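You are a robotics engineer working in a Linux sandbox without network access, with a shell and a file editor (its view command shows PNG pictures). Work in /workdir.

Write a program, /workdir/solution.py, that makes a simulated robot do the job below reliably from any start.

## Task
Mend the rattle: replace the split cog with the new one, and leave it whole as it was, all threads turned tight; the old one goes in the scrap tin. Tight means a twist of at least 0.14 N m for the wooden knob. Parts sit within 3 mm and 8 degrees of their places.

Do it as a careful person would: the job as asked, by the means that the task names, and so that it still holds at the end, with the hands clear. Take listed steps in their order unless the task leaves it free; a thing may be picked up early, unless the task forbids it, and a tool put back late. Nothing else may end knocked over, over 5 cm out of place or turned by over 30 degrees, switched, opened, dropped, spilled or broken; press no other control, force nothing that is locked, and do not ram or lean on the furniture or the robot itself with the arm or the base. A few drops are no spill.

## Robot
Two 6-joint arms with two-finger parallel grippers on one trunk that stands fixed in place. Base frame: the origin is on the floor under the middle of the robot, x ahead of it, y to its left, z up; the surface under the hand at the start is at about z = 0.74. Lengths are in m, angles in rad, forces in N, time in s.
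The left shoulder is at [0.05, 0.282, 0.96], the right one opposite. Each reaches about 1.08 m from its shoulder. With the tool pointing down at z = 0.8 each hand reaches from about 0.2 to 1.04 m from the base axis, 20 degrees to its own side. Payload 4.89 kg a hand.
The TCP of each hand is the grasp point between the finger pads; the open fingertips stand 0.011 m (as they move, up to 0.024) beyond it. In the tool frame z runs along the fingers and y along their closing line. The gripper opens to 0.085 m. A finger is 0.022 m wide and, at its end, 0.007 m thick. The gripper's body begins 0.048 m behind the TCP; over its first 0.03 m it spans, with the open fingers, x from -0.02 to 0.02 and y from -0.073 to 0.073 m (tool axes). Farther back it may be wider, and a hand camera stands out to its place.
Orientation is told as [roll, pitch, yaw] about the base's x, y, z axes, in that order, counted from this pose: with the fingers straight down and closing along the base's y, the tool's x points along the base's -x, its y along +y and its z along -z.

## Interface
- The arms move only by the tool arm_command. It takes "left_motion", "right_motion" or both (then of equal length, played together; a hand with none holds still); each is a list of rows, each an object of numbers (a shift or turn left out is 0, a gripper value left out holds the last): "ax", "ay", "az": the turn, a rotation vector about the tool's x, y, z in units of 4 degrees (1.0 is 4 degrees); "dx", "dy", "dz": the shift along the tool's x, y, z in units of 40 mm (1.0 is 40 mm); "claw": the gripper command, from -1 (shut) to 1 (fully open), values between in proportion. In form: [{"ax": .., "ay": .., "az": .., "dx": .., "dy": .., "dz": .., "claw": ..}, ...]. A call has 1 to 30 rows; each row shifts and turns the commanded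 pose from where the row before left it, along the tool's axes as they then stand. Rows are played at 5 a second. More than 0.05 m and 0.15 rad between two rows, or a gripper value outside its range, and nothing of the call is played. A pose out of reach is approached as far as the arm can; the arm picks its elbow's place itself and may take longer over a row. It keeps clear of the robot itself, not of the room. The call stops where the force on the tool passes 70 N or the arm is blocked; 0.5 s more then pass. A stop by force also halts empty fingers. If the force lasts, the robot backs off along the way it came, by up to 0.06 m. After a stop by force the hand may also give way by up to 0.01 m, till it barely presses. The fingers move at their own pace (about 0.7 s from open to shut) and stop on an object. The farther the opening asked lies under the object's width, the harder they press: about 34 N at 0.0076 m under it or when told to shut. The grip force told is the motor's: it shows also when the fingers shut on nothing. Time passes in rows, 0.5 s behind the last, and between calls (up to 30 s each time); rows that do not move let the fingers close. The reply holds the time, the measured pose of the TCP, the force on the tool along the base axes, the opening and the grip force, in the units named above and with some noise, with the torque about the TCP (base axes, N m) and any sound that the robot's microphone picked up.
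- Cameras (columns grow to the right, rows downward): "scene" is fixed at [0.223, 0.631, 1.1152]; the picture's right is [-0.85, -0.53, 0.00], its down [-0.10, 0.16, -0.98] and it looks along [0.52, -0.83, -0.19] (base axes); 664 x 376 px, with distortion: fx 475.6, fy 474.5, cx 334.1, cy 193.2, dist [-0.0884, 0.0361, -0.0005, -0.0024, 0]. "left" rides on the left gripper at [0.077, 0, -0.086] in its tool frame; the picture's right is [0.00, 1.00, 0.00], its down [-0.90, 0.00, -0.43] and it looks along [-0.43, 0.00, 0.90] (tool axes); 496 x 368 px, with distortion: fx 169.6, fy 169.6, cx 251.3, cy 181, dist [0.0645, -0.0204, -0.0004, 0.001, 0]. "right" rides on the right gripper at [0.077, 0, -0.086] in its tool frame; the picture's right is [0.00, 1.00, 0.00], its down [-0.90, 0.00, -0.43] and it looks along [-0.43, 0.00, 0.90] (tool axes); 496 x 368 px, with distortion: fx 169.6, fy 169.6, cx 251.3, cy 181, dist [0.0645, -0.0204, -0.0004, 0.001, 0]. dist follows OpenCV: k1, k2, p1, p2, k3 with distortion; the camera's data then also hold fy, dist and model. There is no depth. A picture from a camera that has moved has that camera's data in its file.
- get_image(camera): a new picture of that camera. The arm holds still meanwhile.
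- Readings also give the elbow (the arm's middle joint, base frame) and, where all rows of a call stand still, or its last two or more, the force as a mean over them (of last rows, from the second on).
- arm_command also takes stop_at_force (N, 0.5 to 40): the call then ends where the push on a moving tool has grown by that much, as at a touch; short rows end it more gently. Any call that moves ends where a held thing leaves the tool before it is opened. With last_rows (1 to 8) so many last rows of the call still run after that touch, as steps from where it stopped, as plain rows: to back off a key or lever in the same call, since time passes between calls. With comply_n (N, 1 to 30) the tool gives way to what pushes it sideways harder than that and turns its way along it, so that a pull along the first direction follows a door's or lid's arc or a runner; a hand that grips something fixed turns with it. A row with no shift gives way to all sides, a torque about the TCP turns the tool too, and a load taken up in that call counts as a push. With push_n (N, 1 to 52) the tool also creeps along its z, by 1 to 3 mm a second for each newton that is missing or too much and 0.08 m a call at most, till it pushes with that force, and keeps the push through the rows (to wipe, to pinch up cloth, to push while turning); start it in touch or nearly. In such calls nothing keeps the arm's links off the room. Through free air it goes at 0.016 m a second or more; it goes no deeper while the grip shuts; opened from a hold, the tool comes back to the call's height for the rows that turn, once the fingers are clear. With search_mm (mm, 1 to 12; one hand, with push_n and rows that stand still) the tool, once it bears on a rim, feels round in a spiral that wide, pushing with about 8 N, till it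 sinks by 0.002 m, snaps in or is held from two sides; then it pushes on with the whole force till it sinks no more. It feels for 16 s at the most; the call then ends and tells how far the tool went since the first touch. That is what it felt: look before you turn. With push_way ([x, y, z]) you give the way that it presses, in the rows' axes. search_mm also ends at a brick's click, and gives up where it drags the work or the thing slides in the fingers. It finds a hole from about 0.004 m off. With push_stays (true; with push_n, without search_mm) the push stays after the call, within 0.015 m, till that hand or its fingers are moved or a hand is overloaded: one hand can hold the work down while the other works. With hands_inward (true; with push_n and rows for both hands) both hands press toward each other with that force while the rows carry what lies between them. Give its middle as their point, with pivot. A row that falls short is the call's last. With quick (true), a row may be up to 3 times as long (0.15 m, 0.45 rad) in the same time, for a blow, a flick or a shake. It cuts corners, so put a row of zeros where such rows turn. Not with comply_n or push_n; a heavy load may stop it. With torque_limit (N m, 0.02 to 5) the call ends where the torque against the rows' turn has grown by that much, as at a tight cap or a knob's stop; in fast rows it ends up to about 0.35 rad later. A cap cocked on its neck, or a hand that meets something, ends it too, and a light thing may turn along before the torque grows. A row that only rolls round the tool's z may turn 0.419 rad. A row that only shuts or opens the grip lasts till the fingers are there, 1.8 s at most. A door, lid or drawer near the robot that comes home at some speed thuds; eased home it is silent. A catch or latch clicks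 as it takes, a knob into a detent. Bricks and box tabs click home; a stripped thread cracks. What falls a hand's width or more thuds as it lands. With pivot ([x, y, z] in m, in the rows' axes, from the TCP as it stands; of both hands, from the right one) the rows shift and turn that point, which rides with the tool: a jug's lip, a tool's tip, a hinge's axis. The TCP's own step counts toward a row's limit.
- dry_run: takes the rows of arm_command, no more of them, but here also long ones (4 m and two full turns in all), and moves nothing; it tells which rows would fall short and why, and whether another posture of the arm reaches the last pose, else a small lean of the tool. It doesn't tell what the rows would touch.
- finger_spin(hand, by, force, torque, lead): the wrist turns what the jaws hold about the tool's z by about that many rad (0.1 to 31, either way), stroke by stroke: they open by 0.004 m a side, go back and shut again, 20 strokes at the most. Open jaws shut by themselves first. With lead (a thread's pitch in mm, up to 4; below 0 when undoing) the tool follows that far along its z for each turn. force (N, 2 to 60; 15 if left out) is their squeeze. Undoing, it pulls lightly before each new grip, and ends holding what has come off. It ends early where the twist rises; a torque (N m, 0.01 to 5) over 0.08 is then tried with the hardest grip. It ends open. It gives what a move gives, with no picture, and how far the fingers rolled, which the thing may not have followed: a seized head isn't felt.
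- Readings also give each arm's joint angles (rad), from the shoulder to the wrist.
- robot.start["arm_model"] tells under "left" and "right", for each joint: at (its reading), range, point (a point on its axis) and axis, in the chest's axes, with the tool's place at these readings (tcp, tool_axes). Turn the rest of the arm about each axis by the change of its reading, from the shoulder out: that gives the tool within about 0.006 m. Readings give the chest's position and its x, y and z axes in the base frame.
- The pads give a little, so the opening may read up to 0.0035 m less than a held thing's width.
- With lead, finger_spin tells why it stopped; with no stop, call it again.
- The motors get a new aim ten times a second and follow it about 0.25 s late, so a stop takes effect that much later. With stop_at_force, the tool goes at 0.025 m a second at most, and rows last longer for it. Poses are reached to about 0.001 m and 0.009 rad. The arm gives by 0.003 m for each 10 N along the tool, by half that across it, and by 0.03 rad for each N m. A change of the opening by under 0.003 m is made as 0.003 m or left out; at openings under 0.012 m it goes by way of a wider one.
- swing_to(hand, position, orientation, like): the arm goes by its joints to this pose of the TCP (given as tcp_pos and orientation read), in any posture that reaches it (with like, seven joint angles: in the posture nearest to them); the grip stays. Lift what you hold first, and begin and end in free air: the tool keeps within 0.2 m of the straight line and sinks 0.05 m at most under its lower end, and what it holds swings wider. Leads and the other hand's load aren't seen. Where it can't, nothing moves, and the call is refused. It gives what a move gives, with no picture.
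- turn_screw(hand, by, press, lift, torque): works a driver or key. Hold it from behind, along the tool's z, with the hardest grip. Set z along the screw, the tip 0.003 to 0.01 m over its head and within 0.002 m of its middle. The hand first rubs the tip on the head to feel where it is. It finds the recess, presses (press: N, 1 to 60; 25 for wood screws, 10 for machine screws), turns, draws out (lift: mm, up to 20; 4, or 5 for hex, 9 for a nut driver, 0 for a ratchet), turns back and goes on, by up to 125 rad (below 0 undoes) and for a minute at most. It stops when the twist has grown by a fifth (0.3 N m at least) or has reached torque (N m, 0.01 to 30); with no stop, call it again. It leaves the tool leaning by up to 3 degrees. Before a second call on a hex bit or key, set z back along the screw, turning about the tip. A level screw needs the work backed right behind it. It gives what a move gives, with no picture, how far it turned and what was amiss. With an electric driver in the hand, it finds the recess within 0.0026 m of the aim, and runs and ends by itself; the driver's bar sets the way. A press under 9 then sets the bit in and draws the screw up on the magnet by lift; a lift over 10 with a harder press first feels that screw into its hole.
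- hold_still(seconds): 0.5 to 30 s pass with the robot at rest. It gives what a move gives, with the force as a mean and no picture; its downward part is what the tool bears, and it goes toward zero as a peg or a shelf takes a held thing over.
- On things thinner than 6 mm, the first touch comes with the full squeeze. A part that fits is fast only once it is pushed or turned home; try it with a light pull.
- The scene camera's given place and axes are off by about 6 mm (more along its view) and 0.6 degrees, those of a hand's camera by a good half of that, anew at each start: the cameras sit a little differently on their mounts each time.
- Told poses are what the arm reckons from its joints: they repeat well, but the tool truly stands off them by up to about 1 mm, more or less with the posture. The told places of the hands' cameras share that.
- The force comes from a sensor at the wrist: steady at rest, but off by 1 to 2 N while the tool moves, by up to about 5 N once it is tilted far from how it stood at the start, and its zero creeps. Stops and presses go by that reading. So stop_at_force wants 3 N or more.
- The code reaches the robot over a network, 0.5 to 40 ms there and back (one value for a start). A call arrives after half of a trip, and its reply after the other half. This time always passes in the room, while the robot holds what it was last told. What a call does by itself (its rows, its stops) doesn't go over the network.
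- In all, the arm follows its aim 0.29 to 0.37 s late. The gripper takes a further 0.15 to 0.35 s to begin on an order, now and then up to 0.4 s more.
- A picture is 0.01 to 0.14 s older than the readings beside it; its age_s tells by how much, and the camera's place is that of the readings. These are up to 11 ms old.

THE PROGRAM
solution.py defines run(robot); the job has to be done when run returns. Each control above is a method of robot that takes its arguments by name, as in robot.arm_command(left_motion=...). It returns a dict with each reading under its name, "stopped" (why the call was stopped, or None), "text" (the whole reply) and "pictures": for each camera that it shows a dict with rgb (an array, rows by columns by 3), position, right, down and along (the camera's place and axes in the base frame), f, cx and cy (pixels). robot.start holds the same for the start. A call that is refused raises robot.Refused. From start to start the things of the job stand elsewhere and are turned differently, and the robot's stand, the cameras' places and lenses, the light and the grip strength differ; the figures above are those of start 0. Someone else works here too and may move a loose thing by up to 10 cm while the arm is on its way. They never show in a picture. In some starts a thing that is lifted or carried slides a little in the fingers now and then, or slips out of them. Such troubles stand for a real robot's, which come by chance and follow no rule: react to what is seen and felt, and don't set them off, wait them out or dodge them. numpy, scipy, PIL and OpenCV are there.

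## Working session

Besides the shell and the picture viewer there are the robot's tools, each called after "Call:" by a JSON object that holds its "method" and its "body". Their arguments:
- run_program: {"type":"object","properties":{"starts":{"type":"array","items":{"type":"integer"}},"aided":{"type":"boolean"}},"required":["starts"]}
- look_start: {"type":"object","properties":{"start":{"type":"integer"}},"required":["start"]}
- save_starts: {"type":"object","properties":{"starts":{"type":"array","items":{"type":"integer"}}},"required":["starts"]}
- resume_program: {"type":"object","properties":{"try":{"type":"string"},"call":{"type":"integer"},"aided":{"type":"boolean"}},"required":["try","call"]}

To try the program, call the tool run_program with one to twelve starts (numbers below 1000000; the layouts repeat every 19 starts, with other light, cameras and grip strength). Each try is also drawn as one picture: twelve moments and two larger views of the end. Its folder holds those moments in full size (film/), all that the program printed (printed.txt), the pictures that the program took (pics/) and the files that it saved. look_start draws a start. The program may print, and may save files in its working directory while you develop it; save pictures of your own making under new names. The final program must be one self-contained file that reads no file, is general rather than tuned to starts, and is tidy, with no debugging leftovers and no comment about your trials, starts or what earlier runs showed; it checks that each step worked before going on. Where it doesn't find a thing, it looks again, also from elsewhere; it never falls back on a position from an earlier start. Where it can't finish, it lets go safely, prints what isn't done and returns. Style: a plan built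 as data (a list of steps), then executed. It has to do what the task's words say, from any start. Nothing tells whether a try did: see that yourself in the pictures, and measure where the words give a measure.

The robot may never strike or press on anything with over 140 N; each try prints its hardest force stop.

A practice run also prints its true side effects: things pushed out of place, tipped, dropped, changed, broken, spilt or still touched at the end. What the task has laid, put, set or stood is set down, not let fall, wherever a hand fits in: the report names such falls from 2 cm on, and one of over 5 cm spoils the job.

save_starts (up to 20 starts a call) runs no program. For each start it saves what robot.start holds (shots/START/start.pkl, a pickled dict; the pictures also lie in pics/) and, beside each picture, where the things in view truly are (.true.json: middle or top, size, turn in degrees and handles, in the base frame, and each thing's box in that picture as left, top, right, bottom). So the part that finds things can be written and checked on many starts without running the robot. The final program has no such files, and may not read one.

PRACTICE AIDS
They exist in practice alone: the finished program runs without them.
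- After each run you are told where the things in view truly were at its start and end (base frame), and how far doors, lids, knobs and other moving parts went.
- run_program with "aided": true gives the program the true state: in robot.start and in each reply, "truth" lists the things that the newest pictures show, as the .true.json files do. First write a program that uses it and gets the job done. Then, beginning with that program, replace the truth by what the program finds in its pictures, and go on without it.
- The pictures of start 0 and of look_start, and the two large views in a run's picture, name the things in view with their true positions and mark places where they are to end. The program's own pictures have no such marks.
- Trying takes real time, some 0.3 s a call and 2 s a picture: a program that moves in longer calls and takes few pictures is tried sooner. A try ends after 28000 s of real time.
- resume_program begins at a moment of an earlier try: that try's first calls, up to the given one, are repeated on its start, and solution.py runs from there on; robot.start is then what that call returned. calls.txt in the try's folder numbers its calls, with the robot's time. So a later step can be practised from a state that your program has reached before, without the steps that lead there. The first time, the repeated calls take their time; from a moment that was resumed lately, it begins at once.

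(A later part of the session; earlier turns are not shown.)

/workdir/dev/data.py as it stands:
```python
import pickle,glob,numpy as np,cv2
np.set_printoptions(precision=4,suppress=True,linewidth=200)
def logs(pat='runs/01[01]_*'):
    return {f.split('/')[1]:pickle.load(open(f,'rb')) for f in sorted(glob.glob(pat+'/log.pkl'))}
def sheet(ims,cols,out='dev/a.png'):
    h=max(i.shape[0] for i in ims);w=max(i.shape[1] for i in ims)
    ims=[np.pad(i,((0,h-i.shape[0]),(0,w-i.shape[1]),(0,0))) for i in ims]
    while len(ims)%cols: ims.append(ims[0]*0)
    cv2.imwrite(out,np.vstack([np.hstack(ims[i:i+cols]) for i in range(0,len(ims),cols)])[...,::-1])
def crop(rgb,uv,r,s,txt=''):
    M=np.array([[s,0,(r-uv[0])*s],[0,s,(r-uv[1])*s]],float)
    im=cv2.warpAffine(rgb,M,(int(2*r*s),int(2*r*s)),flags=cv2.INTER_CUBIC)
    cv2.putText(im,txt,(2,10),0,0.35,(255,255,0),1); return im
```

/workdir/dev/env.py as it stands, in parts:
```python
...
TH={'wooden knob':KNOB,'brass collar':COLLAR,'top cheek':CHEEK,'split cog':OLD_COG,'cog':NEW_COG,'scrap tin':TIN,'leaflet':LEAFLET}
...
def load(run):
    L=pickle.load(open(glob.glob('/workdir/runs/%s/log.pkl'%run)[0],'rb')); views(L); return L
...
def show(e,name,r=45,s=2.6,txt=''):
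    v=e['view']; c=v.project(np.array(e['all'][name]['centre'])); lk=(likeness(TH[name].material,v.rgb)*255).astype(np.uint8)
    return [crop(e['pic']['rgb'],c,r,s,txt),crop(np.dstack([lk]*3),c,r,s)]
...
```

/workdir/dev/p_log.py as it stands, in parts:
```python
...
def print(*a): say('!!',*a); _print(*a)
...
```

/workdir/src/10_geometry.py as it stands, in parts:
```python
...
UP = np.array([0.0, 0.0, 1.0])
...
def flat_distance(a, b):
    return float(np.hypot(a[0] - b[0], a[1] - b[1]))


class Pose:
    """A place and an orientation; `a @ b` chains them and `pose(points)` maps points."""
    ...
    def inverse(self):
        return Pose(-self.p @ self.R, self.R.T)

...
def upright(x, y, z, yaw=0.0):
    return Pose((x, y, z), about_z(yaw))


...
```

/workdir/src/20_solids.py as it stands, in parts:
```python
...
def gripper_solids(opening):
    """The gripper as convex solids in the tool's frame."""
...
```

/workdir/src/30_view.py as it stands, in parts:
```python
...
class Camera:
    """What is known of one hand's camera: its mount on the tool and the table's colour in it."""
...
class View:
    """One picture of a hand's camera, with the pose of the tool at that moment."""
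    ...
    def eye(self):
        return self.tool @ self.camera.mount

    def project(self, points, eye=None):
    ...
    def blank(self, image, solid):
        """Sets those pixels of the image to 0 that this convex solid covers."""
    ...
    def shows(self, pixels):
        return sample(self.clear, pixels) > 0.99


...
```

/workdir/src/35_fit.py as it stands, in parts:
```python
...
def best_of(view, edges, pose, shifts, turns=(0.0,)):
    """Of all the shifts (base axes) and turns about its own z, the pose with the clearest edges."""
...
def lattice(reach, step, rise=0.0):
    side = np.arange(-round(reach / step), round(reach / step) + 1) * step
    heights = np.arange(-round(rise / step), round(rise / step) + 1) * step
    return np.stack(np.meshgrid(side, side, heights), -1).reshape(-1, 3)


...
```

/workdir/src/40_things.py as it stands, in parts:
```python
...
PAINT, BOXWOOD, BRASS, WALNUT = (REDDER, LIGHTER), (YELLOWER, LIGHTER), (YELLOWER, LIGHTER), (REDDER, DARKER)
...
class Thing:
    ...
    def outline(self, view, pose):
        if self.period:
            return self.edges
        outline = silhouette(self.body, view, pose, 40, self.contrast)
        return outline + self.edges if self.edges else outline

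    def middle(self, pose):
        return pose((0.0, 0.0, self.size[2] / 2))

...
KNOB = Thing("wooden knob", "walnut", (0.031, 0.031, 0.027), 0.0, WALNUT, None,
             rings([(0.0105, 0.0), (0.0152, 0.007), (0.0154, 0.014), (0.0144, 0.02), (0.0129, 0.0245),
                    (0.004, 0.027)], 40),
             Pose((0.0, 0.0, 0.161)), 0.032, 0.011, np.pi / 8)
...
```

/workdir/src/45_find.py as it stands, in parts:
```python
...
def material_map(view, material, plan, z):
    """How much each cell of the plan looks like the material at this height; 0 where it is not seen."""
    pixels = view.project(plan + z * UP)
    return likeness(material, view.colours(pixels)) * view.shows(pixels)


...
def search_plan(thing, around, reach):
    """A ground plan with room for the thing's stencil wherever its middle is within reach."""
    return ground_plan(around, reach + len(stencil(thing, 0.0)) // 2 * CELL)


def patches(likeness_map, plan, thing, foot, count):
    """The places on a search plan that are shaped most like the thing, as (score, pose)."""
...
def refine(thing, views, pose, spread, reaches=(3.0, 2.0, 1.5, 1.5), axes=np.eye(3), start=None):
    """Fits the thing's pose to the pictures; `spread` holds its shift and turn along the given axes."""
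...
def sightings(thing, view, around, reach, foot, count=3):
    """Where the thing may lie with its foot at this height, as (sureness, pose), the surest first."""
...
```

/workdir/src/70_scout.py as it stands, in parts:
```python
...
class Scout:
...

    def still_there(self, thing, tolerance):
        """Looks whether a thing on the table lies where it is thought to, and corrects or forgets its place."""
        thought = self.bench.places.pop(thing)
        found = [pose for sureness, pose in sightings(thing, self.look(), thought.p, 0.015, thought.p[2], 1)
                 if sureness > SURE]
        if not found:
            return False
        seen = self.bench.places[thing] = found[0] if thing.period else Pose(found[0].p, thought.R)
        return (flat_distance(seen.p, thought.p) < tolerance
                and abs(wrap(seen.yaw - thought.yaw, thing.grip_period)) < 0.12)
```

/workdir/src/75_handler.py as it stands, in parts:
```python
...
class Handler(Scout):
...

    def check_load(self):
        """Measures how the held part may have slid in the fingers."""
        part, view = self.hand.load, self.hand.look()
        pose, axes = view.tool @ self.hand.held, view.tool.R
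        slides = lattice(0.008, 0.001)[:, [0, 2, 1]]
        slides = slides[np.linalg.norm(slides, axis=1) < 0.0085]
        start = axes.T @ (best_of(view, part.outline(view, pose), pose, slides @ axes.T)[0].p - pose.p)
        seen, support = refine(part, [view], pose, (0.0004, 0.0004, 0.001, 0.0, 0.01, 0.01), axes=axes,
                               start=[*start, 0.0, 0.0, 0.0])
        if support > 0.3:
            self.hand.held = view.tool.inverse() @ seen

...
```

```bash
cd /workdir && sed -n '/== screw the knob/,$p' runs/020_start72/trace.txt | cut -c1-230 | head -120; echo; sed -n '/== set the top cheek/,$p' runs/020_start75/trace.txt | cut -c1-230 | head -60
```

```text
== screw the knob on tight  #411 t=860.7 cpu 45
      grasp yaw 0 pitch 0 at [0.67, 0.275, 0.765] # 412
      sight wooden knob [(0.6, 1.4)]
   still wooden knob True ('shift', [-1.3, -0.5, 0.0]) err [1.7, -1.3, -3.3] tilt 0/51 pic 105
   load wooden knob slid [0.1, -0.0, 0.8] [-0.0, -1.0, -0.0] err [1.5, -0.3, -3.9] tilt 0/51 pic 106
    #426 arm_command {'stop_at_force': 5} p [0.6997, 0.1456, 0.9375] F [-0.7, -0.2, 0.1] w 0.0316 ['touch']
   load wooden knob slid [0.1, -0.0, 0.4] [-0.0, -0.5, -0.0] err [1.6, 0.5, -4.1] tilt 0/51 pic 107
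    #431 arm_command {'stop_at_force': 5} p [0.6997, 0.1456, 0.9373] F [-0.3, -0.6, -0.1] w 0.0316 ['touch']
   load wooden knob slid [0.0, -0.0, 0.1] [-0.0, -0.1, -0.0] err [1.5, -0.5, -4.2] tilt 0/51 pic 108
    #436 arm_command {'stop_at_force': 5} p [0.7016, 0.1463, 0.9376] F [0.0, -0.2, -0.1] w 0.0316 ['touch']
   load wooden knob slid [-0.0, -0.0, 0.0] [-0.0, -0.0, -0.0] err [1.8, 0.1, -4.7] tilt 0/51 pic 109
    #441 arm_command {'stop_at_force': 5} p [0.7002, 0.1469, 0.9372] F [-0.6, -0.4, -0.1] w 0.0316 ['touch']
   load wooden knob slid [-0.0, -0.1, -0.0] [-0.0, 0.1, -0.0] err [2.2, -0.1, -4.7] tilt 0/51 pic 110
    #446 arm_command {'stop_at_force': 5} p [0.6986, 0.146, 0.9374] F [-0.3, -0.6, 0.8] w 0.0316 ['touch']
   load wooden knob slid [-0.0, -0.0, 0.0] [-0.0, -0.0, -0.0] err [1.5, -0.1, -4.2] tilt 0/51 pic 111
    #451 arm_command {'stop_at_force': 5} p [0.6998, 0.1443, 0.9374] F [-0.6, -0.6, 0.2] w 0.0316 ['touch']
    #457 arm_command {'stop_at_force': 3} p [0.6504, 0.2554, 0.7645] F [0.0, -0.3, -0.2] w 0.0316 ['touch']
      likeliest 5 [(0.94, [0.648, 0.255, 0.757])]
   examine wooden knob guess [0.65, 0.255, 0.754] -> [0.649, 0.256, 0.754] err [0.2, -0.8, -3.3] tilt 0/51 pic 116 # 478
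   laid out
      grasp yaw 22 pitch 0 at [0.649, 0.256, 0.765] # 479
      sight wooden knob [(0.35, 2.1)]
   still wooden knob False None  pic 117
      likeliest 9 [(0.9, [0.65, 0.258, 0.75]), (0.17, [0.57, 0.208, 0.9]), (0.15, [0.617, 0.303, 0.885])]
      likeliest 5 [(0.92, [0.647, 0.255, 0.759])]
   examine wooden knob guess [0.65, 0.258, 0.75] -> [0.649, 0.256, 0.754] err [0.5, -0.6, -3.3] tilt 0/51 pic 131 # 520
      grasp yaw -22 pitch 0 at [0.649, 0.256, 0.765] # 521
      sight wooden knob [(0.53, 1.6)]
   still wooden knob True ('shift', [0.8, -1.4, 0.0]) err [1.2, -2.0, -3.3] tilt 0/51 pic 132
   load wooden knob slid [-0.0, -0.0, -0.0] [-0.0, 0.2, 0.0] err [1.9, -0.5, -2.9] tilt 0/51 pic 133
    #536 arm_command {'stop_at_force': 5} p [0.7001, 0.1456, 0.938] F [-0.1, -0.3, 0.9] w 0.0312 ['touch']
   load wooden knob slid [-0.0, -0.0, -0.1] [0.0, 0.3, 0.0] err [2.2, -0.7, -3.1] tilt 0/51 pic 134
    #541 arm_command {'stop_at_force': 5} p [0.7004, 0.1456, 0.9381] F [-0.2, -0.2, 0.0] w 0.0312 ['touch']
   load wooden knob slid [-0.0, -0.0, -0.0] [0.0, 0.2, 0.0] err [2.2, -0.6, -3.3] tilt 0/51 pic 135
    #546 arm_command {'stop_at_force': 5} p [0.7016, 0.1449, 0.938] F [0.0, 0.2, 0.2] w 0.0312 ['touch']
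   load wooden knob slid [-0.0, -0.0, -0.1] [0.0, 0.3, -0.0] err [2.6, -0.1, -3.0] tilt 0/51 pic 136
    #551 arm_command {'stop_at_force': 5} p [0.7, 0.1468, 0.9383] F [0.0, -0.2, 0.5] w 0.0312 ['touch']
   load wooden knob slid [-0.0, -0.0, -0.0] [-0.0, 0.1, 0.0] err [1.8, -0.2, -2.7] tilt 0/51 pic 137
    #556 arm_command {'stop_at_force': 5} p [0.6982, 0.1451, 0.9381] F [0.1, 0.1, 0.1] w 0.0312 ['touch']
   load wooden knob slid [-0.0, -0.0, -0.0] [0.0, 0.2, -0.0] err [2.2, 0.1, -2.8] tilt 0/51 pic 138
    #561 arm_command {'stop_at_force': 5} p [0.6996, 0.1438, 0.938] F [-0.4, 0.0, -0.5] w 0.0312 ['touch']
    #567 arm_command {'stop_at_force': 3} p [0.6503, 0.2558, 0.7652] F [-0.3, -0.3, 0.2] w 0.0312 ['touch']
      likeliest 5 [(0.93, [0.648, 0.256, 0.757])]
   examine wooden knob guess [0.65, 0.256, 0.754] -> [0.649, 0.256, 0.754] err [0.9, -0.9, -3.3] tilt 0/51 pic 143 # 588
   laid out
      grasp yaw -22 pitch 0 at [0.649, 0.256, 0.765] # 589
      sight wooden knob [(0.59, 1.2)]
   still wooden knob True ('shift', [0.7, -1.0, 0.0]) err [1.6, -1.9, -3.3] tilt 0/51 pic 144
   load wooden knob slid [0.0, 0.0, 0.0] [0.0, 0.0, 0.0] err [1.7, -0.2, -3.8] tilt 0/50 pic 145
    #602 arm_command {'stop_at_force': 5} p [0.6996, 0.1455, 0.9379] F [0.1, 0.1, -0.1] w 0.0312 ['touch']
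   load wooden knob slid [0.0, -0.0, 0.2] [-0.0, -0.2, 0.0] err [2.2, 0.4, -3.1] tilt 0/50 pic 146
    #607 arm_command {'stop_at_force': 5} p [0.6999, 0.1456, 0.9377] F [0.0, -0.1, 0.0] w 0.0312 ['touch']
   load wooden knob slid [0.1, -0.0, 0.7] [-0.0, -0.8, 0.0] err [2.0, 0.4, -4.2] tilt 0/50 pic 147
    #612 arm_command {'stop_at_force': 5} p [0.7019, 0.1451, 0.9377] F [-0.4, 0.3, 0.6] w 0.0312 ['touch']
   load wooden knob slid [0.1, -0.0, 0.5] [-0.0, -0.6, 0.0] err [2.2, 0.2, -4.8] tilt 0/50 pic 148
    #617 arm_command {'stop_at_force': 5} p [0.7004, 0.1468, 0.9377] F [-0.2, -0.2, -0.1] w 0.0312 ['touch']
   load wooden knob slid [0.0, -0.0, 0.1] [-0.0, -0.2, -0.0] err [1.6, -0.2, -4.1] tilt 0/50 pic 149
    #622 arm_command {'stop_at_force': 5} p [0.6986, 0.1453, 0.9378] F [-0.2, 0.1, -0.4] w 0.0312 ['touch']
   load wooden knob slid [-0.0, -0.0, -0.0] [-0.0, 0.1, 0.0] err [2.0, 0.1, -4.1] tilt 0/50 pic 150
    #627 arm_command {'stop_at_force': 5} p [0.7001, 0.1444, 0.9378] F [0.1, 0.0, 0.3] w 0.0312 ['touch']
    #633 arm_command {'stop_at_force': 3} p [0.6505, 0.2554, 0.7651] F [0.3, -0.2, -0.6] w 0.0312 ['touch']
      likeliest 5 [(0.94, [0.648, 0.255, 0.757])]
   examine wooden knob guess [0.651, 0.255, 0.754] -> [0.649, 0.256, 0.754] err [0.1, -0.5, -3.3] tilt 0/51 pic 155 # 654
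   laid out
      grasp yaw 22 pitch 0 at [0.649, 0.256, 0.765] # 655
      sight wooden knob [(0.42, 2.3)]
   still wooden knob True ('shift', [1.6, -1.7, -0.0]) err [1.7, -2.3, -3.3] tilt 0/51 pic 156
   load wooden knob slid [0.0, 0.0, 0.0] [0.0, 0.0, 0.0] err [0.2, -0.8, -3.2] tilt 0/50 pic 157
    #670 arm_command {'stop_at_force': 5} p [0.7007, 0.1452, 0.9377] F [0.0, -0.3, 0.6] w 0.0336 ['touch']
   load wooden knob slid [-0.1, 0.1, -0.5] [0.0, 0.7, -0.1] err [0.9, -0.7, -2.4] tilt 0/50 pic 158
    #675 arm_command {'stop_at_force': 5} p [0.7004, 0.1454, 0.9379] F [-0.1, -0.2, 0.5] w 0.0336 ['touch']
   load wooden knob slid [-0.0, 0.0, -0.1] [0.0, 0.2, -0.0] err [1.1, -0.6, -2.6] tilt 0/50 pic 159
    #680 arm_command {'stop_at_force': 5} p [0.702, 0.1456, 0.9379] F [-0.3, -0.4, 0.4] w 0.0336 ['touch']
   load wooden knob slid [-0.0, 0.0, -0.1] [0.0, 0.1, -0.0] err [1.2, -0.3, -3.1] tilt 0/50 pic 160
    #685 arm_command {'stop_at_force': 5} p [0.7005, 0.1465, 0.9377] F [0.0, -0.6, 0.4] w 0.0336 ['touch']
   load wooden knob slid [0.0, 0.0, -0.0] [0.0, -0.0, 0.0] err [0.9, -0.4, -2.4] tilt 0/50 pic 161
    #690 arm_command {'stop_at_force': 5} p [0.6993, 0.1449, 0.9379] F [-0.1, 0.0, 0.4] w 0.0336 ['touch']
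   load wooden knob slid [0.0, -0.0, -0.0] [0.0, 0.0, 0.0] err [0.4, -0.1, -2.1] tilt 0/50 pic 162
    #695 arm_command {'stop_at_force': 5} p [0.7008, 0.1443, 0.9377] F [-0.2, 0.1, 0.3] w 0.0336 ['touch']
    #701 arm_command {'stop_at_force': 3} p [0.6508, 0.2556, 0.7649] F [0.3, -0.1, -0.2] w 0.0336 ['touch']
      likeliest 5 [(0.85, [0.648, 0.256, 0.76])]
   examine wooden knob guess [0.65, 0.256, 0.754] -> [0.649, 0.256, 0.754] err [-0.7, -1.1, -3.3] tilt 0/51 pic 167 # 722
   laid out
      grasp yaw -23 pitch 0 at [0.649, 0.256, 0.765] # 723
      sight wooden knob [(0.37, 2.2)]
   still wooden knob False None  pic 168
      likeliest 9 [(0.91, [0.65, 0.258, 0.75]), (0.19, [0.572, 0.208, 0.9]), (0.17, [0.472, 0.68, 0.765])]
      likeliest 5 [(0.88, [0.647, 0.255, 0.759])]
   examine wooden knob guess [0.65, 0.258, 0.75] -> [0.649, 0.256, 0.754] err [-0.9, -0.8, -3.3] tilt 0/51 pic 182 # 761
      grasp yaw 22 pitch 0 at [0.649, 0.256, 0.765] # 762
      sight wooden knob [(0.5, 1.9)]
   still wooden knob True ('shift', [1.7, 0.7, 0.0]) err [0.9, -0.1, -3.3] tilt 0/51 pic 183
   load wooden knob slid [0.0, 0.0, 0.0] [0.0, 0.0, 0.0] err [1.3, -0.7, -3.6] tilt 0/51 pic 184
    #777 arm_command {'stop_at_force': 5} p [0.7008, 0.1454, 0.9372] F [0.0, 0.1, 0.4] w 0.0328 ['touch']
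   load wooden knob slid [-0.0, -0.0, -0.1] [-0.0, 0.3, -0.0] err [1.2, -0.6, -3.5] tilt 0/51 pic 185
    #782 arm_command {'stop_at_force': 5} p [0.7006, 0.1452, 0.9369] F [0.2, -0.1, 0.3] w 0.0328 ['touch']
   load wooden knob slid [-0.0, -0.0, -0.1] [-0.0, 0.4, -0.0] err [1.3, -0.7, -2.7] tilt 0/51 pic 186
    #787 arm_command {'stop_at_force': 5} p [0.7019, 0.1457, 0.9371] F [0.1, -0.1, 0.2] w 0.0328 ['touch']
   load wooden knob slid [-0.0, -0.0, -0.1] [-0.0, 0.3, 0.0] err [1.6, -0.2, -3.0] tilt 0/51 pic 187
    #792 arm_command {'stop_at_force': 5} p [0.7001, 0.1471, 0.937] F [0.0, 0.0, 0.4] w 0.0328 ['touch']
   load wooden knob slid [0.0, -0.0, 0.1] [-0.0, -0.1, 0.0] err [1.1, -0.9, -2.6] tilt 0/51 pic 188
    #797 arm_command {'stop_at_force': 5} p [0.699, 0.1457, 0.9372] F [0.0, 0.2, 0.1] w 0.0328 ['touch']
   load wooden knob slid [-0.0, -0.0, -0.1] [-0.0, 0.3, 0.0] err [0.6, -0.3, -2.6] tilt 0/51 pic 189
    #802 arm_command {'stop_at_force': 5} p [0.7004, 0.1441, 0.9369] F [-0.1, 0.0, 0.0] w 0.0328 ['touch']
    #808 arm_command {'stop_at_force': 3} p [0.6506, 0.2554, 0.7633] F [0.4, -0.1, -0.5] w 0.032 ['touch']
      likeliest 5 [(0.91, [0.648, 0.255, 0.76])]
   examine wooden knob guess [0.65, 0.255, 0.754] -> [0.649, 0.254, 0.754] err [-0.4, -0.8, -3.3] tilt 0/50 pic 194 # 829
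   laid out
      grasp yaw -23 pitch 0 at [0.649, 0.254, 0.765] # 830
      sight wooden knob [(0.58, 2.1)]
   still wooden knob True ('shift', [0.7, -1.9, 0.0]) err [0.2, -2.7, -3.3] tilt 0/50 pic 195
   load wooden knob slid [-0.0, -0.0, -0.1] [-0.0, 0.2, 0.0] err [1.6, -1.3, -3.6] tilt 0/54 pic 196
    #843 arm_command {'stop_at_force': 5} p [0.7004, 0.1455, 0.9373] F [0.7, -0.3, 0.3] w 0.0324 ['touch']
   load wooden knob slid [-0.0, -0.0, -0.1] [-0.0, 0.0, 0.0] err [1.5, -0.6, -3.8] tilt 0/54 pic 197
    #848 arm_command {'stop_at_force': 5} p [0.7003, 0.1457, 0.9372] F [0.1, 0.3, 1.0] w 0.0324 ['touch']
   load wooden knob slid [-0.1, -0.0, -0.2] [-0.0, 0.4, 0.0] err [1.9, -0.6, -3.0] tilt 1/54 pic 198
    #853 arm_command {'stop_at_force': 5} p [0.7017, 0.1454, 0.9373] F [-0.4, -0.3, 1.2] w 0.0324 ['touch']
   load wooden knob slid [-0.0, -0.0, 0.0] [-0.0, -0.0, 0.0] err [1.6, -1.0, -2.9] tilt 0/54 pic 199
    #858 arm_command {'stop_at_force': 5} p [0.7007, 0.1469, 0.9373] F [0.6, 0.1, 0.3] w 0.0324 ['touch']
   load wooden knob slid [-0.0, -0.0, 0.0] [-0.0, 0.0, 0.0] err [1.2, -1.2, -3.6] tilt 0/54 pic 200

== set the top cheek aside  #59 t=308.6 cpu 9
      grasp yaw -90 pitch 0 at [0.75, 0.139, 0.901] # 60
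    #68 arm_command {} p [0.7537, 0.2879, 0.9485] F [0.0, 0.0, 0.2] w 0.068 ['heard: thud']
DROP top cheek at [0.754, 0.288, 0.948] # 68
!! Lost the top cheek (made-up slip); looking for it.
      likeliest 9 [(0.92, [0.785, 0.27, 0.75]), (0.6, [0.833, 0.263, 0.75]), (0.54, [0.738, 0.278, 0.75])]
      likeliest 5 [(0.93, [0.788, 0.27, 0.75])]
   examine top cheek guess [0.785, 0.27, 0.75] -> [0.79, 0.27, 0.746] err [-0.0, 0.2, 0.5] tilt 0/180 pic 22 # 106
!! Could not set the top cheek aside: the hand cannot get at the top cheek.
!! Not done: set the top cheek aside; put the split cog in the scrap tin; fit the new cog; fit the top cheek; fit the collar; screw the knob on tight; take the hand away
end 108 388.4 cpu 20 dry 16
```

```bash
cd /workdir && cat dev/env.py; cat dev/t3.py; sed -n '/== set the knob aside/,/== set the collar/p' runs/020_start72/trace.txt | cut -c1-200; grep leaflet runs/020_start75/trace.txt
```

```text
import sys,glob,os,pickle
sys.path.insert(0,'/workdir/dev')
from data import *
def build(files): return ''.join(open(f).read() for f in files)
exec(build(sorted(glob.glob('/workdir/src/[0-7]*.py'))+glob.glob('/workdir/dev/tmp_*.py')),globals())
TH={'wooden knob':KNOB,'brass collar':COLLAR,'top cheek':CHEEK,'split cog':OLD_COG,'cog':NEW_COG,'scrap tin':TIN,'leaflet':LEAFLET}
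def views(L):
    cam=Camera(Pose(*L[0]['tool']),L[0]['pic']); cam.mount=Pose(*L[-1]['mount'])
    for e in L:
        v=e['view']=View(e['pic'],Pose(*e['tool']),e['opening'],cam)
        if e['load']: v.blank(v.clear,(v.tool@Pose(*e['held']))(TH[e['load']].solid))
    return {'left':cam}
def load(run):
    L=pickle.load(open(glob.glob('/workdir/runs/%s/log.pkl'%run)[0],'rb')); views(L); return L
def bench_of(L,e):
    b=Bench()
    if e.get('stand'): b.stand,b.frame=Pose(*e['stand']),Pose(*e['frame'])
    else:
        t=L[-1]['all']['rattle handle']['centre']; b.stand=b.frame=upright(t[0],t[1],0.74,-QUARTER)
    b.table=b.stand.p[2]; b.places={TH[n]:Pose(*p) for n,p in e['places'].items()}
    return b
def dots(im,uv,c0,r,s,col=(0,255,0)):
    for p in uv:
        q=((p-c0+r)*s).round().astype(int)
        if 0<=q[0]<im.shape[1] and 0<=q[1]<im.shape[0]: im[q[1],q[0]]=col
def show(e,name,r=45,s=2.6,txt=''):
    v=e['view']; c=v.project(np.array(e['all'][name]['centre'])); lk=(likeness(TH[name].material,v.rgb)*255).astype(np.uint8)
    return [crop(e['pic']['rgb'],c,r,s,txt),crop(np.dstack([lk]*3),c,r,s)]
DBG=[]
def close_groups(pat,name):
    """groups of close views of the named thing, with the truth"""
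    for f in sorted(glob.glob('/workdir/runs/%s/log.pkl'%pat)):
        run=f.split('/')[-2]; L=load(run); G=[]
        for i,e in enumerate(L):
            if not('examine' in e['by'] or e['tag'].startswith('close') and 'still' not in e['by']) or name not in e['all']: continue
            t=e['all'][name]; q=Pose(*e['tool']).inverse()(t['centre'])
            if np.hypot(q[0],q[1])>0.025+0.0*q[2] or t['centre'][2]<0.7: continue
            if G and G[-1][-1]==i-1 and Pose(*e['tool']).yaw>Pose(*L[i-1]['tool']).yaw: G[-1].append(i)
            else: G.append([i])
        for g in G:
            if len(g)>1: yield run,L,g,L[g[-1]]['all'][name]
from env import *
import time
_l=likeliest
def likeliest(*a): r=_l(*a); DBG.append(r[0][0]); return r
import env; env.likeliest=likeliest
for name in sys.argv[2:] or ('wooden knob','brass collar','split cog','cog','top cheek'):
  th=TH[name]; last=None
  for run,L,idx,t in close_groups(sys.argv[1],name):
    if last and last[0]==run and np.linalg.norm(np.subtract(last[1],t['centre']))<0.02: continue
    last=run,t['centre']
    V=[L[i]['view'] for i in idx]; e=L[idx[-1]]; b=bench_of(L,e)
    g=upright(*(np.array(t['centre'])-(0.004,0.003,th.size[2]/2-0.004)),np.radians(t['yaw']))
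    p=pinpoint(th,V,g,b.obstacles(but=th)); s=DBG[-1]
    if p is None: print(run[4:],name,idx[0],'none %.2f'%s,t['centre'],t['tilt']); continue
    sp=th.body is not None and b.on_spindle(p)
    if not sp: p=lie_of(th,V,p,b.table)
    print(run[4:],name,idx[0],'%.2f z%.3f'%(s,t['centre'][2]),'tilt',t['tilt'],round(np.degrees(p.tilt)),np.round(1000*(th.middle(p)-t['centre'])).astype(int),'spindle' if sp else '' if b.can_lie(th,p) else 'CANNOT')
== set the knob aside  #38 t=266.1 cpu 6
INJECT ['fit the collar', 'fit the new cog', 'set the knob aside']
    #40 arm_command {} p [0.6917, 0.1792, 0.9411] F [-0.2, -0.3, -0.4] w 0.0528 ['heard: thud']
DROP wooden knob at [0.692, 0.179, 0.941] # 40
!! Lost the wooden knob (made-up slip); looking for it.
      likeliest 9 [(0.91, [0.68, 0.363, 0.75]), (0.28, [0.675, 0.318, 0.81]), (0.18, [0.582, 0.27, 0.915])]
      likeliest 5 [(0.82, [0.677, 0.358, 0.756])]
   examine wooden knob guess [0.68, 0.363, 0.75] -> [0.677, 0.359, 0.754] err [-1.0, -0.2, -3.3] tilt 0/50 pic 22 # 76
      grasp yaw 0 pitch 0 at [0.677, 0.359, 0.765] # 77
      sight wooden knob [(0.59, 2.9)]
   still wooden knob True ('shift', [2.9, -0.4, 0.0]) err [1.9, -0.6, -3.3] tilt 0/50 pic 23
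    #88 arm_command {'stop_at_force': 3} p [0.67, 0.2752, 0.7641] F [0.4, -0.3, 0.5] w 0.0316 ['touch']
== set the collar aside  #90 t=345.3 cpu 12
   stand [750.1, 195.2, 740.0] -89.93 leaflet ([971.8, 259.6, 740.0], -98) [0.973, 0.259, 0.873] -98.0
```

```bash
cd /workdir && cat > dev/v9.py <<'E'
from env import *
ims=[]
L=load('020_start69')
for i in (97,112,127,128): ims+=show(L[i],'wooden knob',60,2.0,str(i))
L=load('020_start72')
for i in range(18,24): ims+=show(L[i],'wooden knob',30,4.0,str(i))
import data
print([n for n in dir(data) if not n.startswith('_')])
h=240; ims=[cv2.resize(i,(h,h)) for i in ims]
while len(ims)%6: ims.append(np.zeros_like(ims[0]))
cv2.imwrite('/tmp/v.png',np.vstack([np.hstack(ims[k:k+6]) for k in range(0,len(ims),6)])[...,::-1])
E
cd dev && python v9.py
```

```text
['crop', 'cv2', 'glob', 'logs', 'np', 'pickle', 'sheet']
```

View /tmp/v.png

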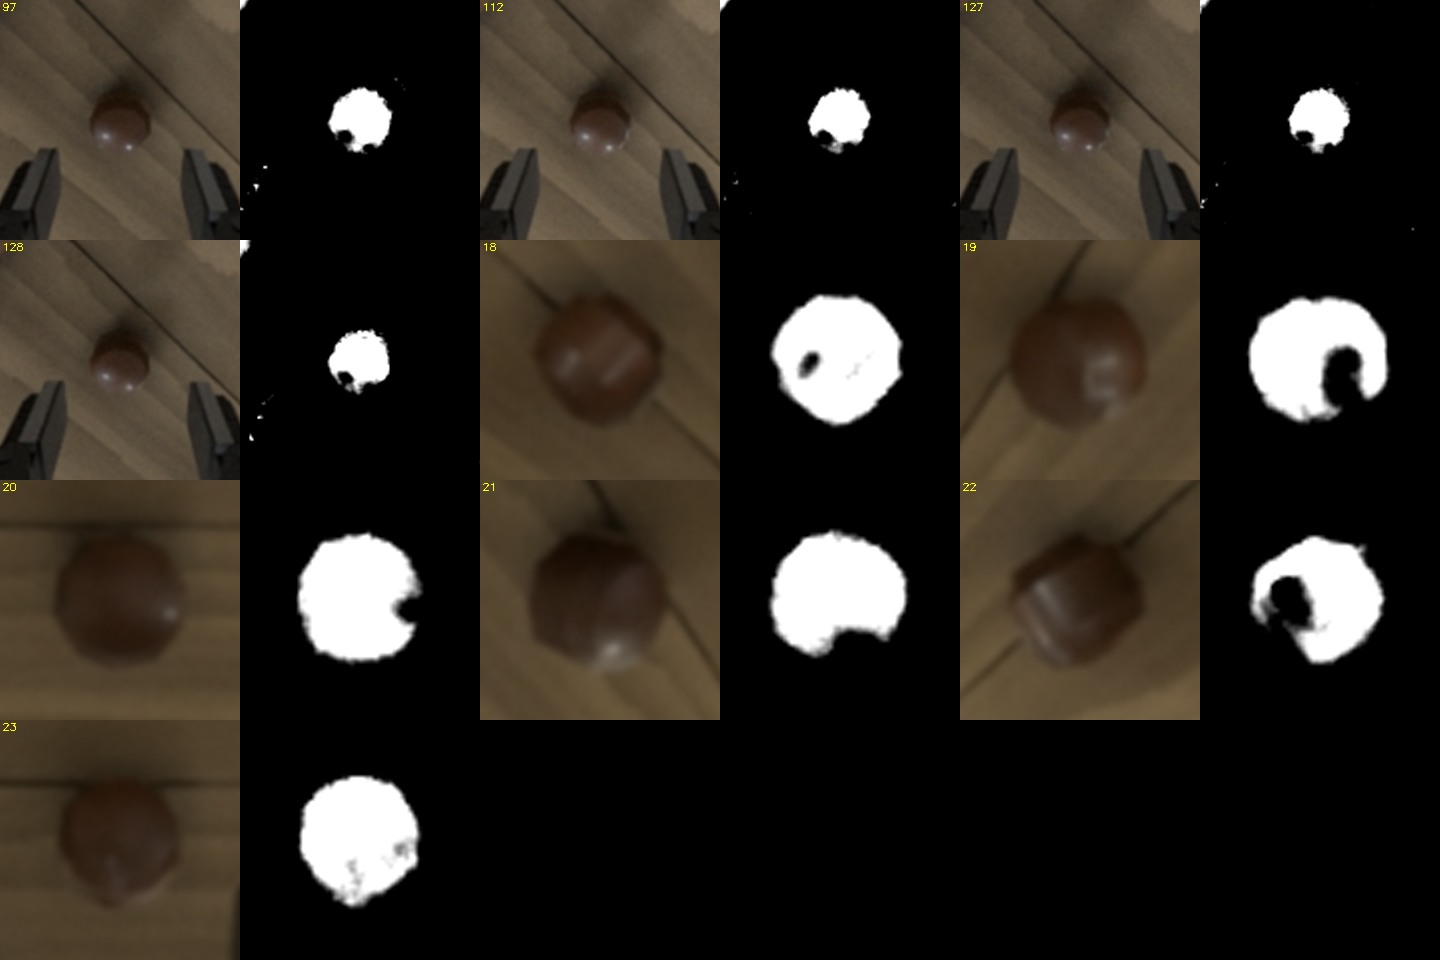

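```bash
cd /workdir/dev && cat > t9.py <<'E'
from env import *
L=load('020_start69')
ims=[]
for i in (97,112,127,128,129,130):
    e=L[i]; v=e['view']; t=np.array(e['all']['wooden knob']['centre']); th=KNOB
    plan=search_plan(th,t,0.015)
    s,g=patches(material_map(v,th.material,plan,0.74+0.55*0.027),plan,th,0.74,1)[0]
    pixel=np.linalg.norm(g.p-v.eye.p)/v.focal[0]
    p,sc=best_of(v,th.outline(v,g),g,lattice(0.003,max(pixel,0.003/8)))
    q,sup=refine(th,[v],p,(0.004,0.004,0,0,0,0))
    print(i,round(s,2),np.round(1000*(g.p-t)[:2],1),round(sc,2),np.round(1000*(p.p-t)[:2],1),np.round(1000*(q.p-t)[:2],1),round(sup,2))
    c=v.project(t); r=25; k=8
    im=crop(e['pic']['rgb'],c,r,k); im=np.clip(im*2.0,0,255).astype(np.uint8)
    for pose,col in((upright(*t[:2],0.74),(0,255,0)),(q,(255,0,0))):
        for uv in v.project(pose(th.outline(v,pose).points)): cv2.circle(im,tuple(((uv-c+r)*k).round().astype(int).tolist()),2,col,-1)
    ims.append(im)
cv2.imwrite('/tmp/v.png',np.vstack([np.hstack(ims[:3]),np.hstack(ims[3:])])[...,::-1])
E
python t9.py; cat data.py | head -30
```

```text
97 0.96 [-2.5 -2.5] 0.4 [-5.8 -1.4] [-6.2 -1.1] 0.4
112 0.97 [-2.5 -2.5] 0.39 [-5.8 -2.5] [-4.8 -2.2] 0.4
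127 0.96 [-2.5 -2.5] 0.39 [-5.8 -2.5] [-6.6 -0.9] 0.53
128 0.97 [-2.5 -2.5] 0.4 [-5.8 -1.4] [-5.3 -1.9] 0.4
129 0.96 [-2.5 -2.5] 0.41 [-5.8 -1.4] [-5.7 -1.3] 0.47
130 0.97 [-2.5 -2.5] 0.4 [ 0.8 -0.3] [-0.2 -0.6] 0.55
import pickle,glob,numpy as np,cv2
np.set_printoptions(precision=4,suppress=True,linewidth=200)
def logs(pat='runs/01[01]_*'):
    return {f.split('/')[1]:pickle.load(open(f,'rb')) for f in sorted(glob.glob(pat+'/log.pkl'))}
def sheet(ims,cols,out='dev/a.png'):
    h=max(i.shape[0] for i in ims);w=max(i.shape[1] for i in ims)
    ims=[np.pad(i,((0,h-i.shape[0]),(0,w-i.shape[1]),(0,0))) for i in ims]
    while len(ims)%cols: ims.append(ims[0]*0)
    cv2.imwrite(out,np.vstack([np.hstack(ims[i:i+cols]) for i in range(0,len(ims),cols)])[...,::-1])
def crop(rgb,uv,r,s,txt=''):
    M=np.array([[s,0,(r-uv[0])*s],[0,s,(r-uv[1])*s]],float)
    im=cv2.warpAffine(rgb,M,(int(2*r*s),int(2*r*s)),flags=cv2.INTER_CUBIC)
    cv2.putText(im,txt,(2,10),0,0.35,(255,255,0),1); return im
```

View /tmp/v.png

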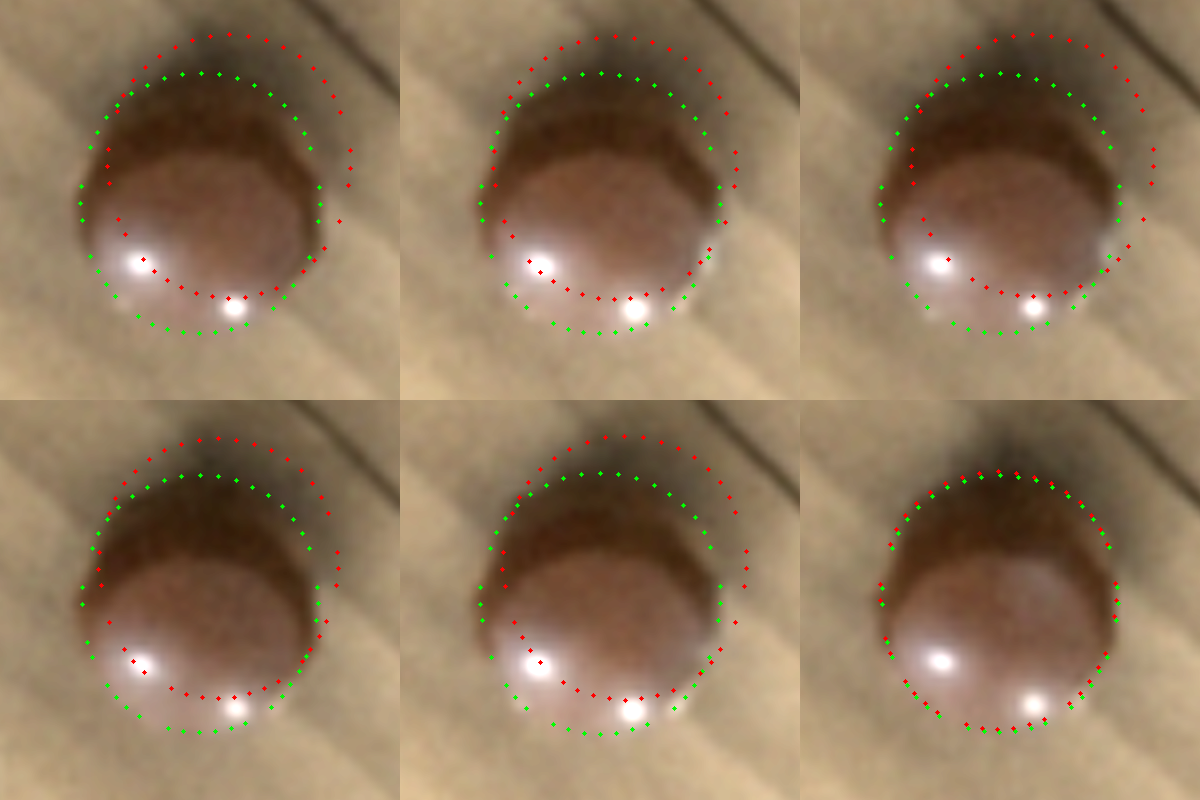

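```bash
cd /workdir/dev && cat > t10.py <<'E'
from env import *
import pickle,os
if not os.path.exists('/tmp/knobviews.pkl') or len(sys.argv)>1:
    S=[];H=[]
    for f in sorted(glob.glob('/workdir/runs/0[12]*/log.pkl')):
        run=f.split('/')[-2]
        try: L=load(run)
        except Exception as ex: continue
        n=0
        for i,e in enumerate(L):
            t=e['all'].get('wooden knob')
            if not t or 'by' not in e: continue
            q=Pose(*e['tool']).inverse()(t['centre'])
            v=e['view']; d=dict(run=run,i=i,v=v.__dict__|{'camera':None},mount=v.camera.mount.__dict__,tool=v.tool.__dict__,t=t,pic=e['pic'],held=e.get('held'))
            d['v'].pop('tool')
            if 'still_there' in e['by'] and np.hypot(q[0],q[1])<0.02 and t['tilt']<3 and t['centre'][2]<0.76 and not e['load']: S.append(d)
            if 'check_load' in e['by'] and e['load']=='wooden knob' and t['tilt']<5: H.append(d)
    pickle.dump((S,H),open('/tmp/knobviews.pkl','wb'))
S,H=pickle.load(open('/tmp/knobviews.pkl','rb'))
def mk(d):
    v=View.__new__(View); v.__dict__.update(d['v']); v.tool=Pose(d['tool']['p'],d['tool']['R']); v.camera=Camera.__new__(Camera); v.camera.mount=Pose(d['mount']['p'],d['mount']['R']); return v
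print(len(S),len(H))
for name,c in dict(now=WALNUT,a=((1,-1.3,.3),)*2,b=((1.5,-2,.5),)*2,c=((1,-1,0),(1,-1.7,.7)),d=((1.5,-1.5,0),(1.5,-2.4,.9)),e=((2,-2.6,.6),)*2).items():
    th=replace(KNOB,contrast=c); E=[];U=[]
    for d in S:
        v=mk(d); t=np.array(d['t']['centre'])
        for off in((0,0),(0.0012,0.0012),(-0.001,0.0007)):
            r=sightings(th,v,t+(*off,0),0.015,0.74,1); U.append(r[0][0]); E.append(1000*flat_distance(r[0][1].p,t))
    print(name,'sure',np.percentile(U,[0,5,50]).round(2),'err',np.percentile(E,[50,90,97,100]).round(1),end='  ')
    E=[];U=[]
    for d in H:
        view=mk(d); view.clear=np.pad(np.ones(np.subtract(view.rgb.shape[:2],4),np.float32),2)
        for solid in gripper_solids(0.032): view.blank(view.clear,view.tool(solid))
        t=np.array(d['t']['centre']); part=th
        for off in((0,0,0),(0.003,0,0.002),(-0.003,0,-0.002)):
            axes=view.tool.R; pose=upright(*(t-0.0135*UP+axes@off))
            slides = lattice(0.008, 0.001)[:, [0, 2, 1]]; slides = slides[np.linalg.norm(slides, axis=1) < 0.0085]
            start = axes.T @ (best_of(view, part.outline(view, pose), pose, slides @ axes.T)[0].p - pose.p)
            seen, support = refine(part, [view], pose, (0.0004, 0.0004, 0.001, 0.0, 0.01, 0.01), axes=axes,start=[*start, 0.0, 0.0, 0.0])
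            U.append(support); E.append(1000*(part.middle(seen)-t))
    E=np.array(E); print('held sup',np.percentile(U,[0,5,50]).round(2),'xy',np.percentile(np.hypot(E[:,0],E[:,1]),[50,90,97,100]).round(1),'z',np.percentile(E[:,2],[0,5,50,95,100]).round(1))
E
python t10.py x
```

```text
49 30
now sure [0.34 0.41 0.62] err [0.7 5.9 6.9 7. ]  held sup [0.   0.   0.08] xy [3. 3. 3. 3.] z [-2.7 -2.  -0.1  2.1  2.7]
a sure [0.24 0.29 0.5 ] err [0.5 1.3 1.4 2. ]  held sup [0. 0. 0.] xy [3. 3. 3. 3.] z [-2.6 -2.  -0.1  2.   2.6]
b sure [0.35 0.43 0.57] err [0.6 1.3 1.4 2. ]  held sup [0.   0.   0.03] xy [3. 3. 3. 3.] z [-2.6 -2.  -0.1  2.   2.5]
c sure [0.38 0.45 0.6 ] err [0.6 1.2 1.3 2. ]  held sup [0.   0.   0.07] xy [3. 3. 3. 3.] z [-2.6 -2.  -0.1  2.1  2.6]
d sure [0.43 0.52 0.67] err [0.6 1.3 1.4 2. ]  held sup [0.  0.  0.1] xy [3. 3. 3. 3.] z [-2.6 -2.  -0.1  2.1  2.5]
e sure [0.4  0.48 0.63] err [0.6 1.3 1.4 2. ]  held sup [0.   0.   0.07] xy [3. 3. 3. 3.] z [-2.6 -2.  -0.1  2.   2.5]
```

```bash
cd /workdir/dev && cat > v10.py <<'E'
from env import *
S,H=pickle.load(open('/tmp/knobviews.pkl','rb'))
def mk(d):
    v=View.__new__(View); v.__dict__.update(d['v']); v.tool=Pose(d['tool']['p'],d['tool']['R']); v.camera=Camera.__new__(Camera); v.camera.mount=Pose(d['mount']['p'],d['mount']['R']); return v
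ims=[]
for d in H[::4][:8]:
    v=mk(d); t=np.array(d['t']['centre']); c=v.project(t); r=44; k=4
    im=crop(d['pic']['rgb'],c,r,k,d['run']); im=np.clip(im*1.7,0,255).astype(np.uint8)
    pose=upright(*(t-0.0135*UP)); 
    v.clear=np.pad(np.ones(np.subtract(v.rgb.shape[:2],4),np.float32),2)
    for solid in gripper_solids(0.032): v.blank(v.clear,v.tool(solid))
    for uv in v.project(pose(KNOB.outline(v,pose).points)): cv2.circle(im,tuple(((uv-c+r)*k).round().astype(int).tolist()),2,(0,255,0) if v.shows(uv[None])[0] else (255,0,0),-1)
    ims.append(im)
sheet(ims,4,'/tmp/v.png')
E
python v10.py
```

```text
(no output)
```

View /tmp/v.png

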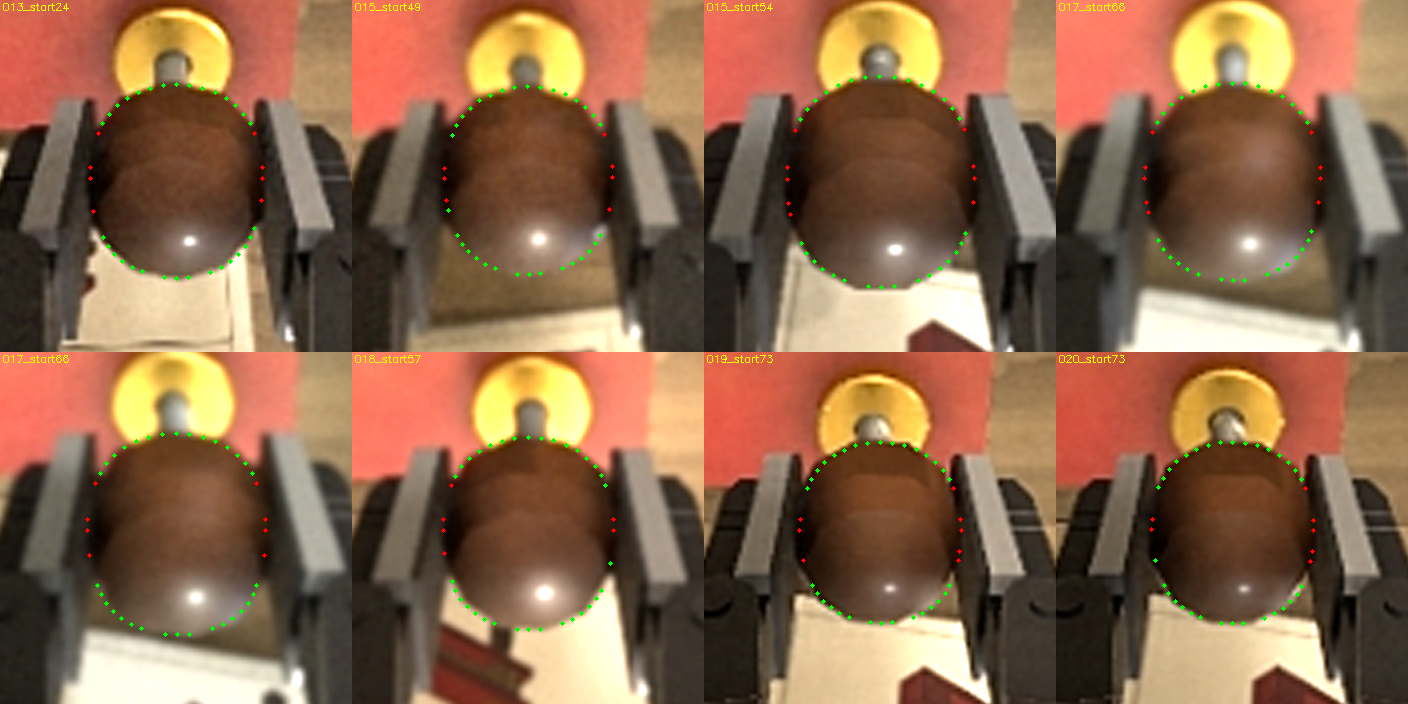

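```bash
cd /workdir/dev && ls tmp_* 2>/dev/null; cat > t11.py <<'E'
from env import *
S,H=pickle.load(open('/tmp/knobviews.pkl','rb'))
def mk(d):
    v=View.__new__(View); v.__dict__.update(d['v']); v.tool=Pose(d['tool']['p'],d['tool']['R']); v.camera=Camera.__new__(Camera); v.camera.mount=Pose(d['mount']['p'],d['mount']['R']); return v
for d in H[::6]:
    view=mk(d); view.clear=np.pad(np.ones(np.subtract(view.rgb.shape[:2],4),np.float32),2)
    for solid in gripper_solids(0.032): view.blank(view.clear,view.tool(solid))
    t=np.array(d['t']['centre']); part=KNOB
    for off in((0,0,0),(0.003,0,0.002)):
        axes=view.tool.R; pose=upright(*(t-0.0135*UP+axes@off))
        slides = lattice(0.008, 0.001)[:, [0, 2, 1]]; slides = slides[np.linalg.norm(slides, axis=1) < 0.0085]
        b,sc=best_of(view, part.outline(view, pose), pose, slides @ axes.T)
        start = axes.T @ (b.p - pose.p)
        seen, support = refine(part, [view], pose, (0.0004, 0.0004, 0.001, 0.0, 0.01, 0.01), axes=axes,start=[*start, 0.0, 0.0, 0.0])
        print(d['run'],off,start,round(sc,2),axes.T@(seen.p-pose.p),support)
E
python t11.py
```

```text
013_start24 (0, 0, 0) [-0.002  0.     0.003] 0.69 [ 0.     -0.0001  0.    ] 0.9354838709677419
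013_start24 (0.003, 0, 0.002) [-0.005 -0.     0.001] 0.68 [-0.     -0.     -0.0001] 0.0
015_start51 (0, 0, 0) [-0.001  0.     0.001] 0.65 [-0.      0.0001 -0.0003] 0.9655172413793104
015_start51 (0.003, 0, 0.002) [-0.004 -0.    -0.001] 0.65 [ 0. -0.  0.] 0.06896551724137931
017_start66 (0, 0, 0) [-0.004 -0.     0.006] 0.4 [-0.      0.0001 -0.    ] 0.5666666666666667
017_start66 (0.003, 0, 0.002) [-0.007  0.     0.004] 0.39 [-0.  0. -0.] 0.03333333333333333
018_start12 (0, 0, 0) [-0.001  0.     0.003] 0.48 [ 0.0001 -0.0001  0.0006] 0.6551724137931034
018_start12 (0.003, 0, 0.002) [-0.004  0.     0.001] 0.48 [-0.  0. -0.] 0.03333333333333333
019_start73 (0, 0, 0) [0.    0.    0.001] 0.57 [ 0.     -0.0001 -0.    ] 0.5862068965517241
019_start73 (0.003, 0, 0.002) [-0.003  0.    -0.001] 0.57 [-0.      0.     -0.0001] 0.07142857142857142
```

```bash
cd /workdir/dev && cat > t12.py <<'E'
from env import *
S=[]
for f in sorted(glob.glob('/workdir/runs/0[12]*/log.pkl')):
    run=f.split('/')[-2]
    try: L=load(run)
    except Exception as ex: continue
    last=None
    for i,e in enumerate(L):
        if 'check_load' not in e.get('by','') or not e['load']: last=None; continue
        if last==e['load']: continue
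        last=e['load']; t=e['all'][e['load']]; th=TH[e['load']]; v=e['view']
        if 8<t['tilt']<172: continue
        d=v.tool.R.T@(np.array(t['centre'])-th.middle(v.tool@Pose(*e['held'])))
        S.append(dict(run=run,i=i,name=e['load'],v={k:x for k,x in v.__dict__.items() if k not in('camera','tool')},mount=v.camera.mount.__dict__,tool=v.tool.__dict__,t=t,held=e['held'],opening=e['opening']))
        if np.linalg.norm(d)>0.0018: print(run,e['load'],np.round(1000*d,1),t['tilt'])
print(len(S)); pickle.dump(S,open('/tmp/held.pkl','wb'))
E
python t12.py
```

```text
014_start46 cog [ 0.  -0.3  2.3] 0
015_start53 wooden knob [-1.5 -0.9 -0.7] 0
018_start12 cog [ 0.  -0.1 -2.7] 0
018_start12 top cheek [0.  0.1 4.3] 0
018_start56 cog [ 0.7 -0.   2.8] 1
020_start70 cog [-0.1  0.2 -2.9] 1
020_start72 top cheek [ 0.1 -0.3  6.3] 0
020_start72 top cheek [-0.2 -0.4  3.1] 0
128
```

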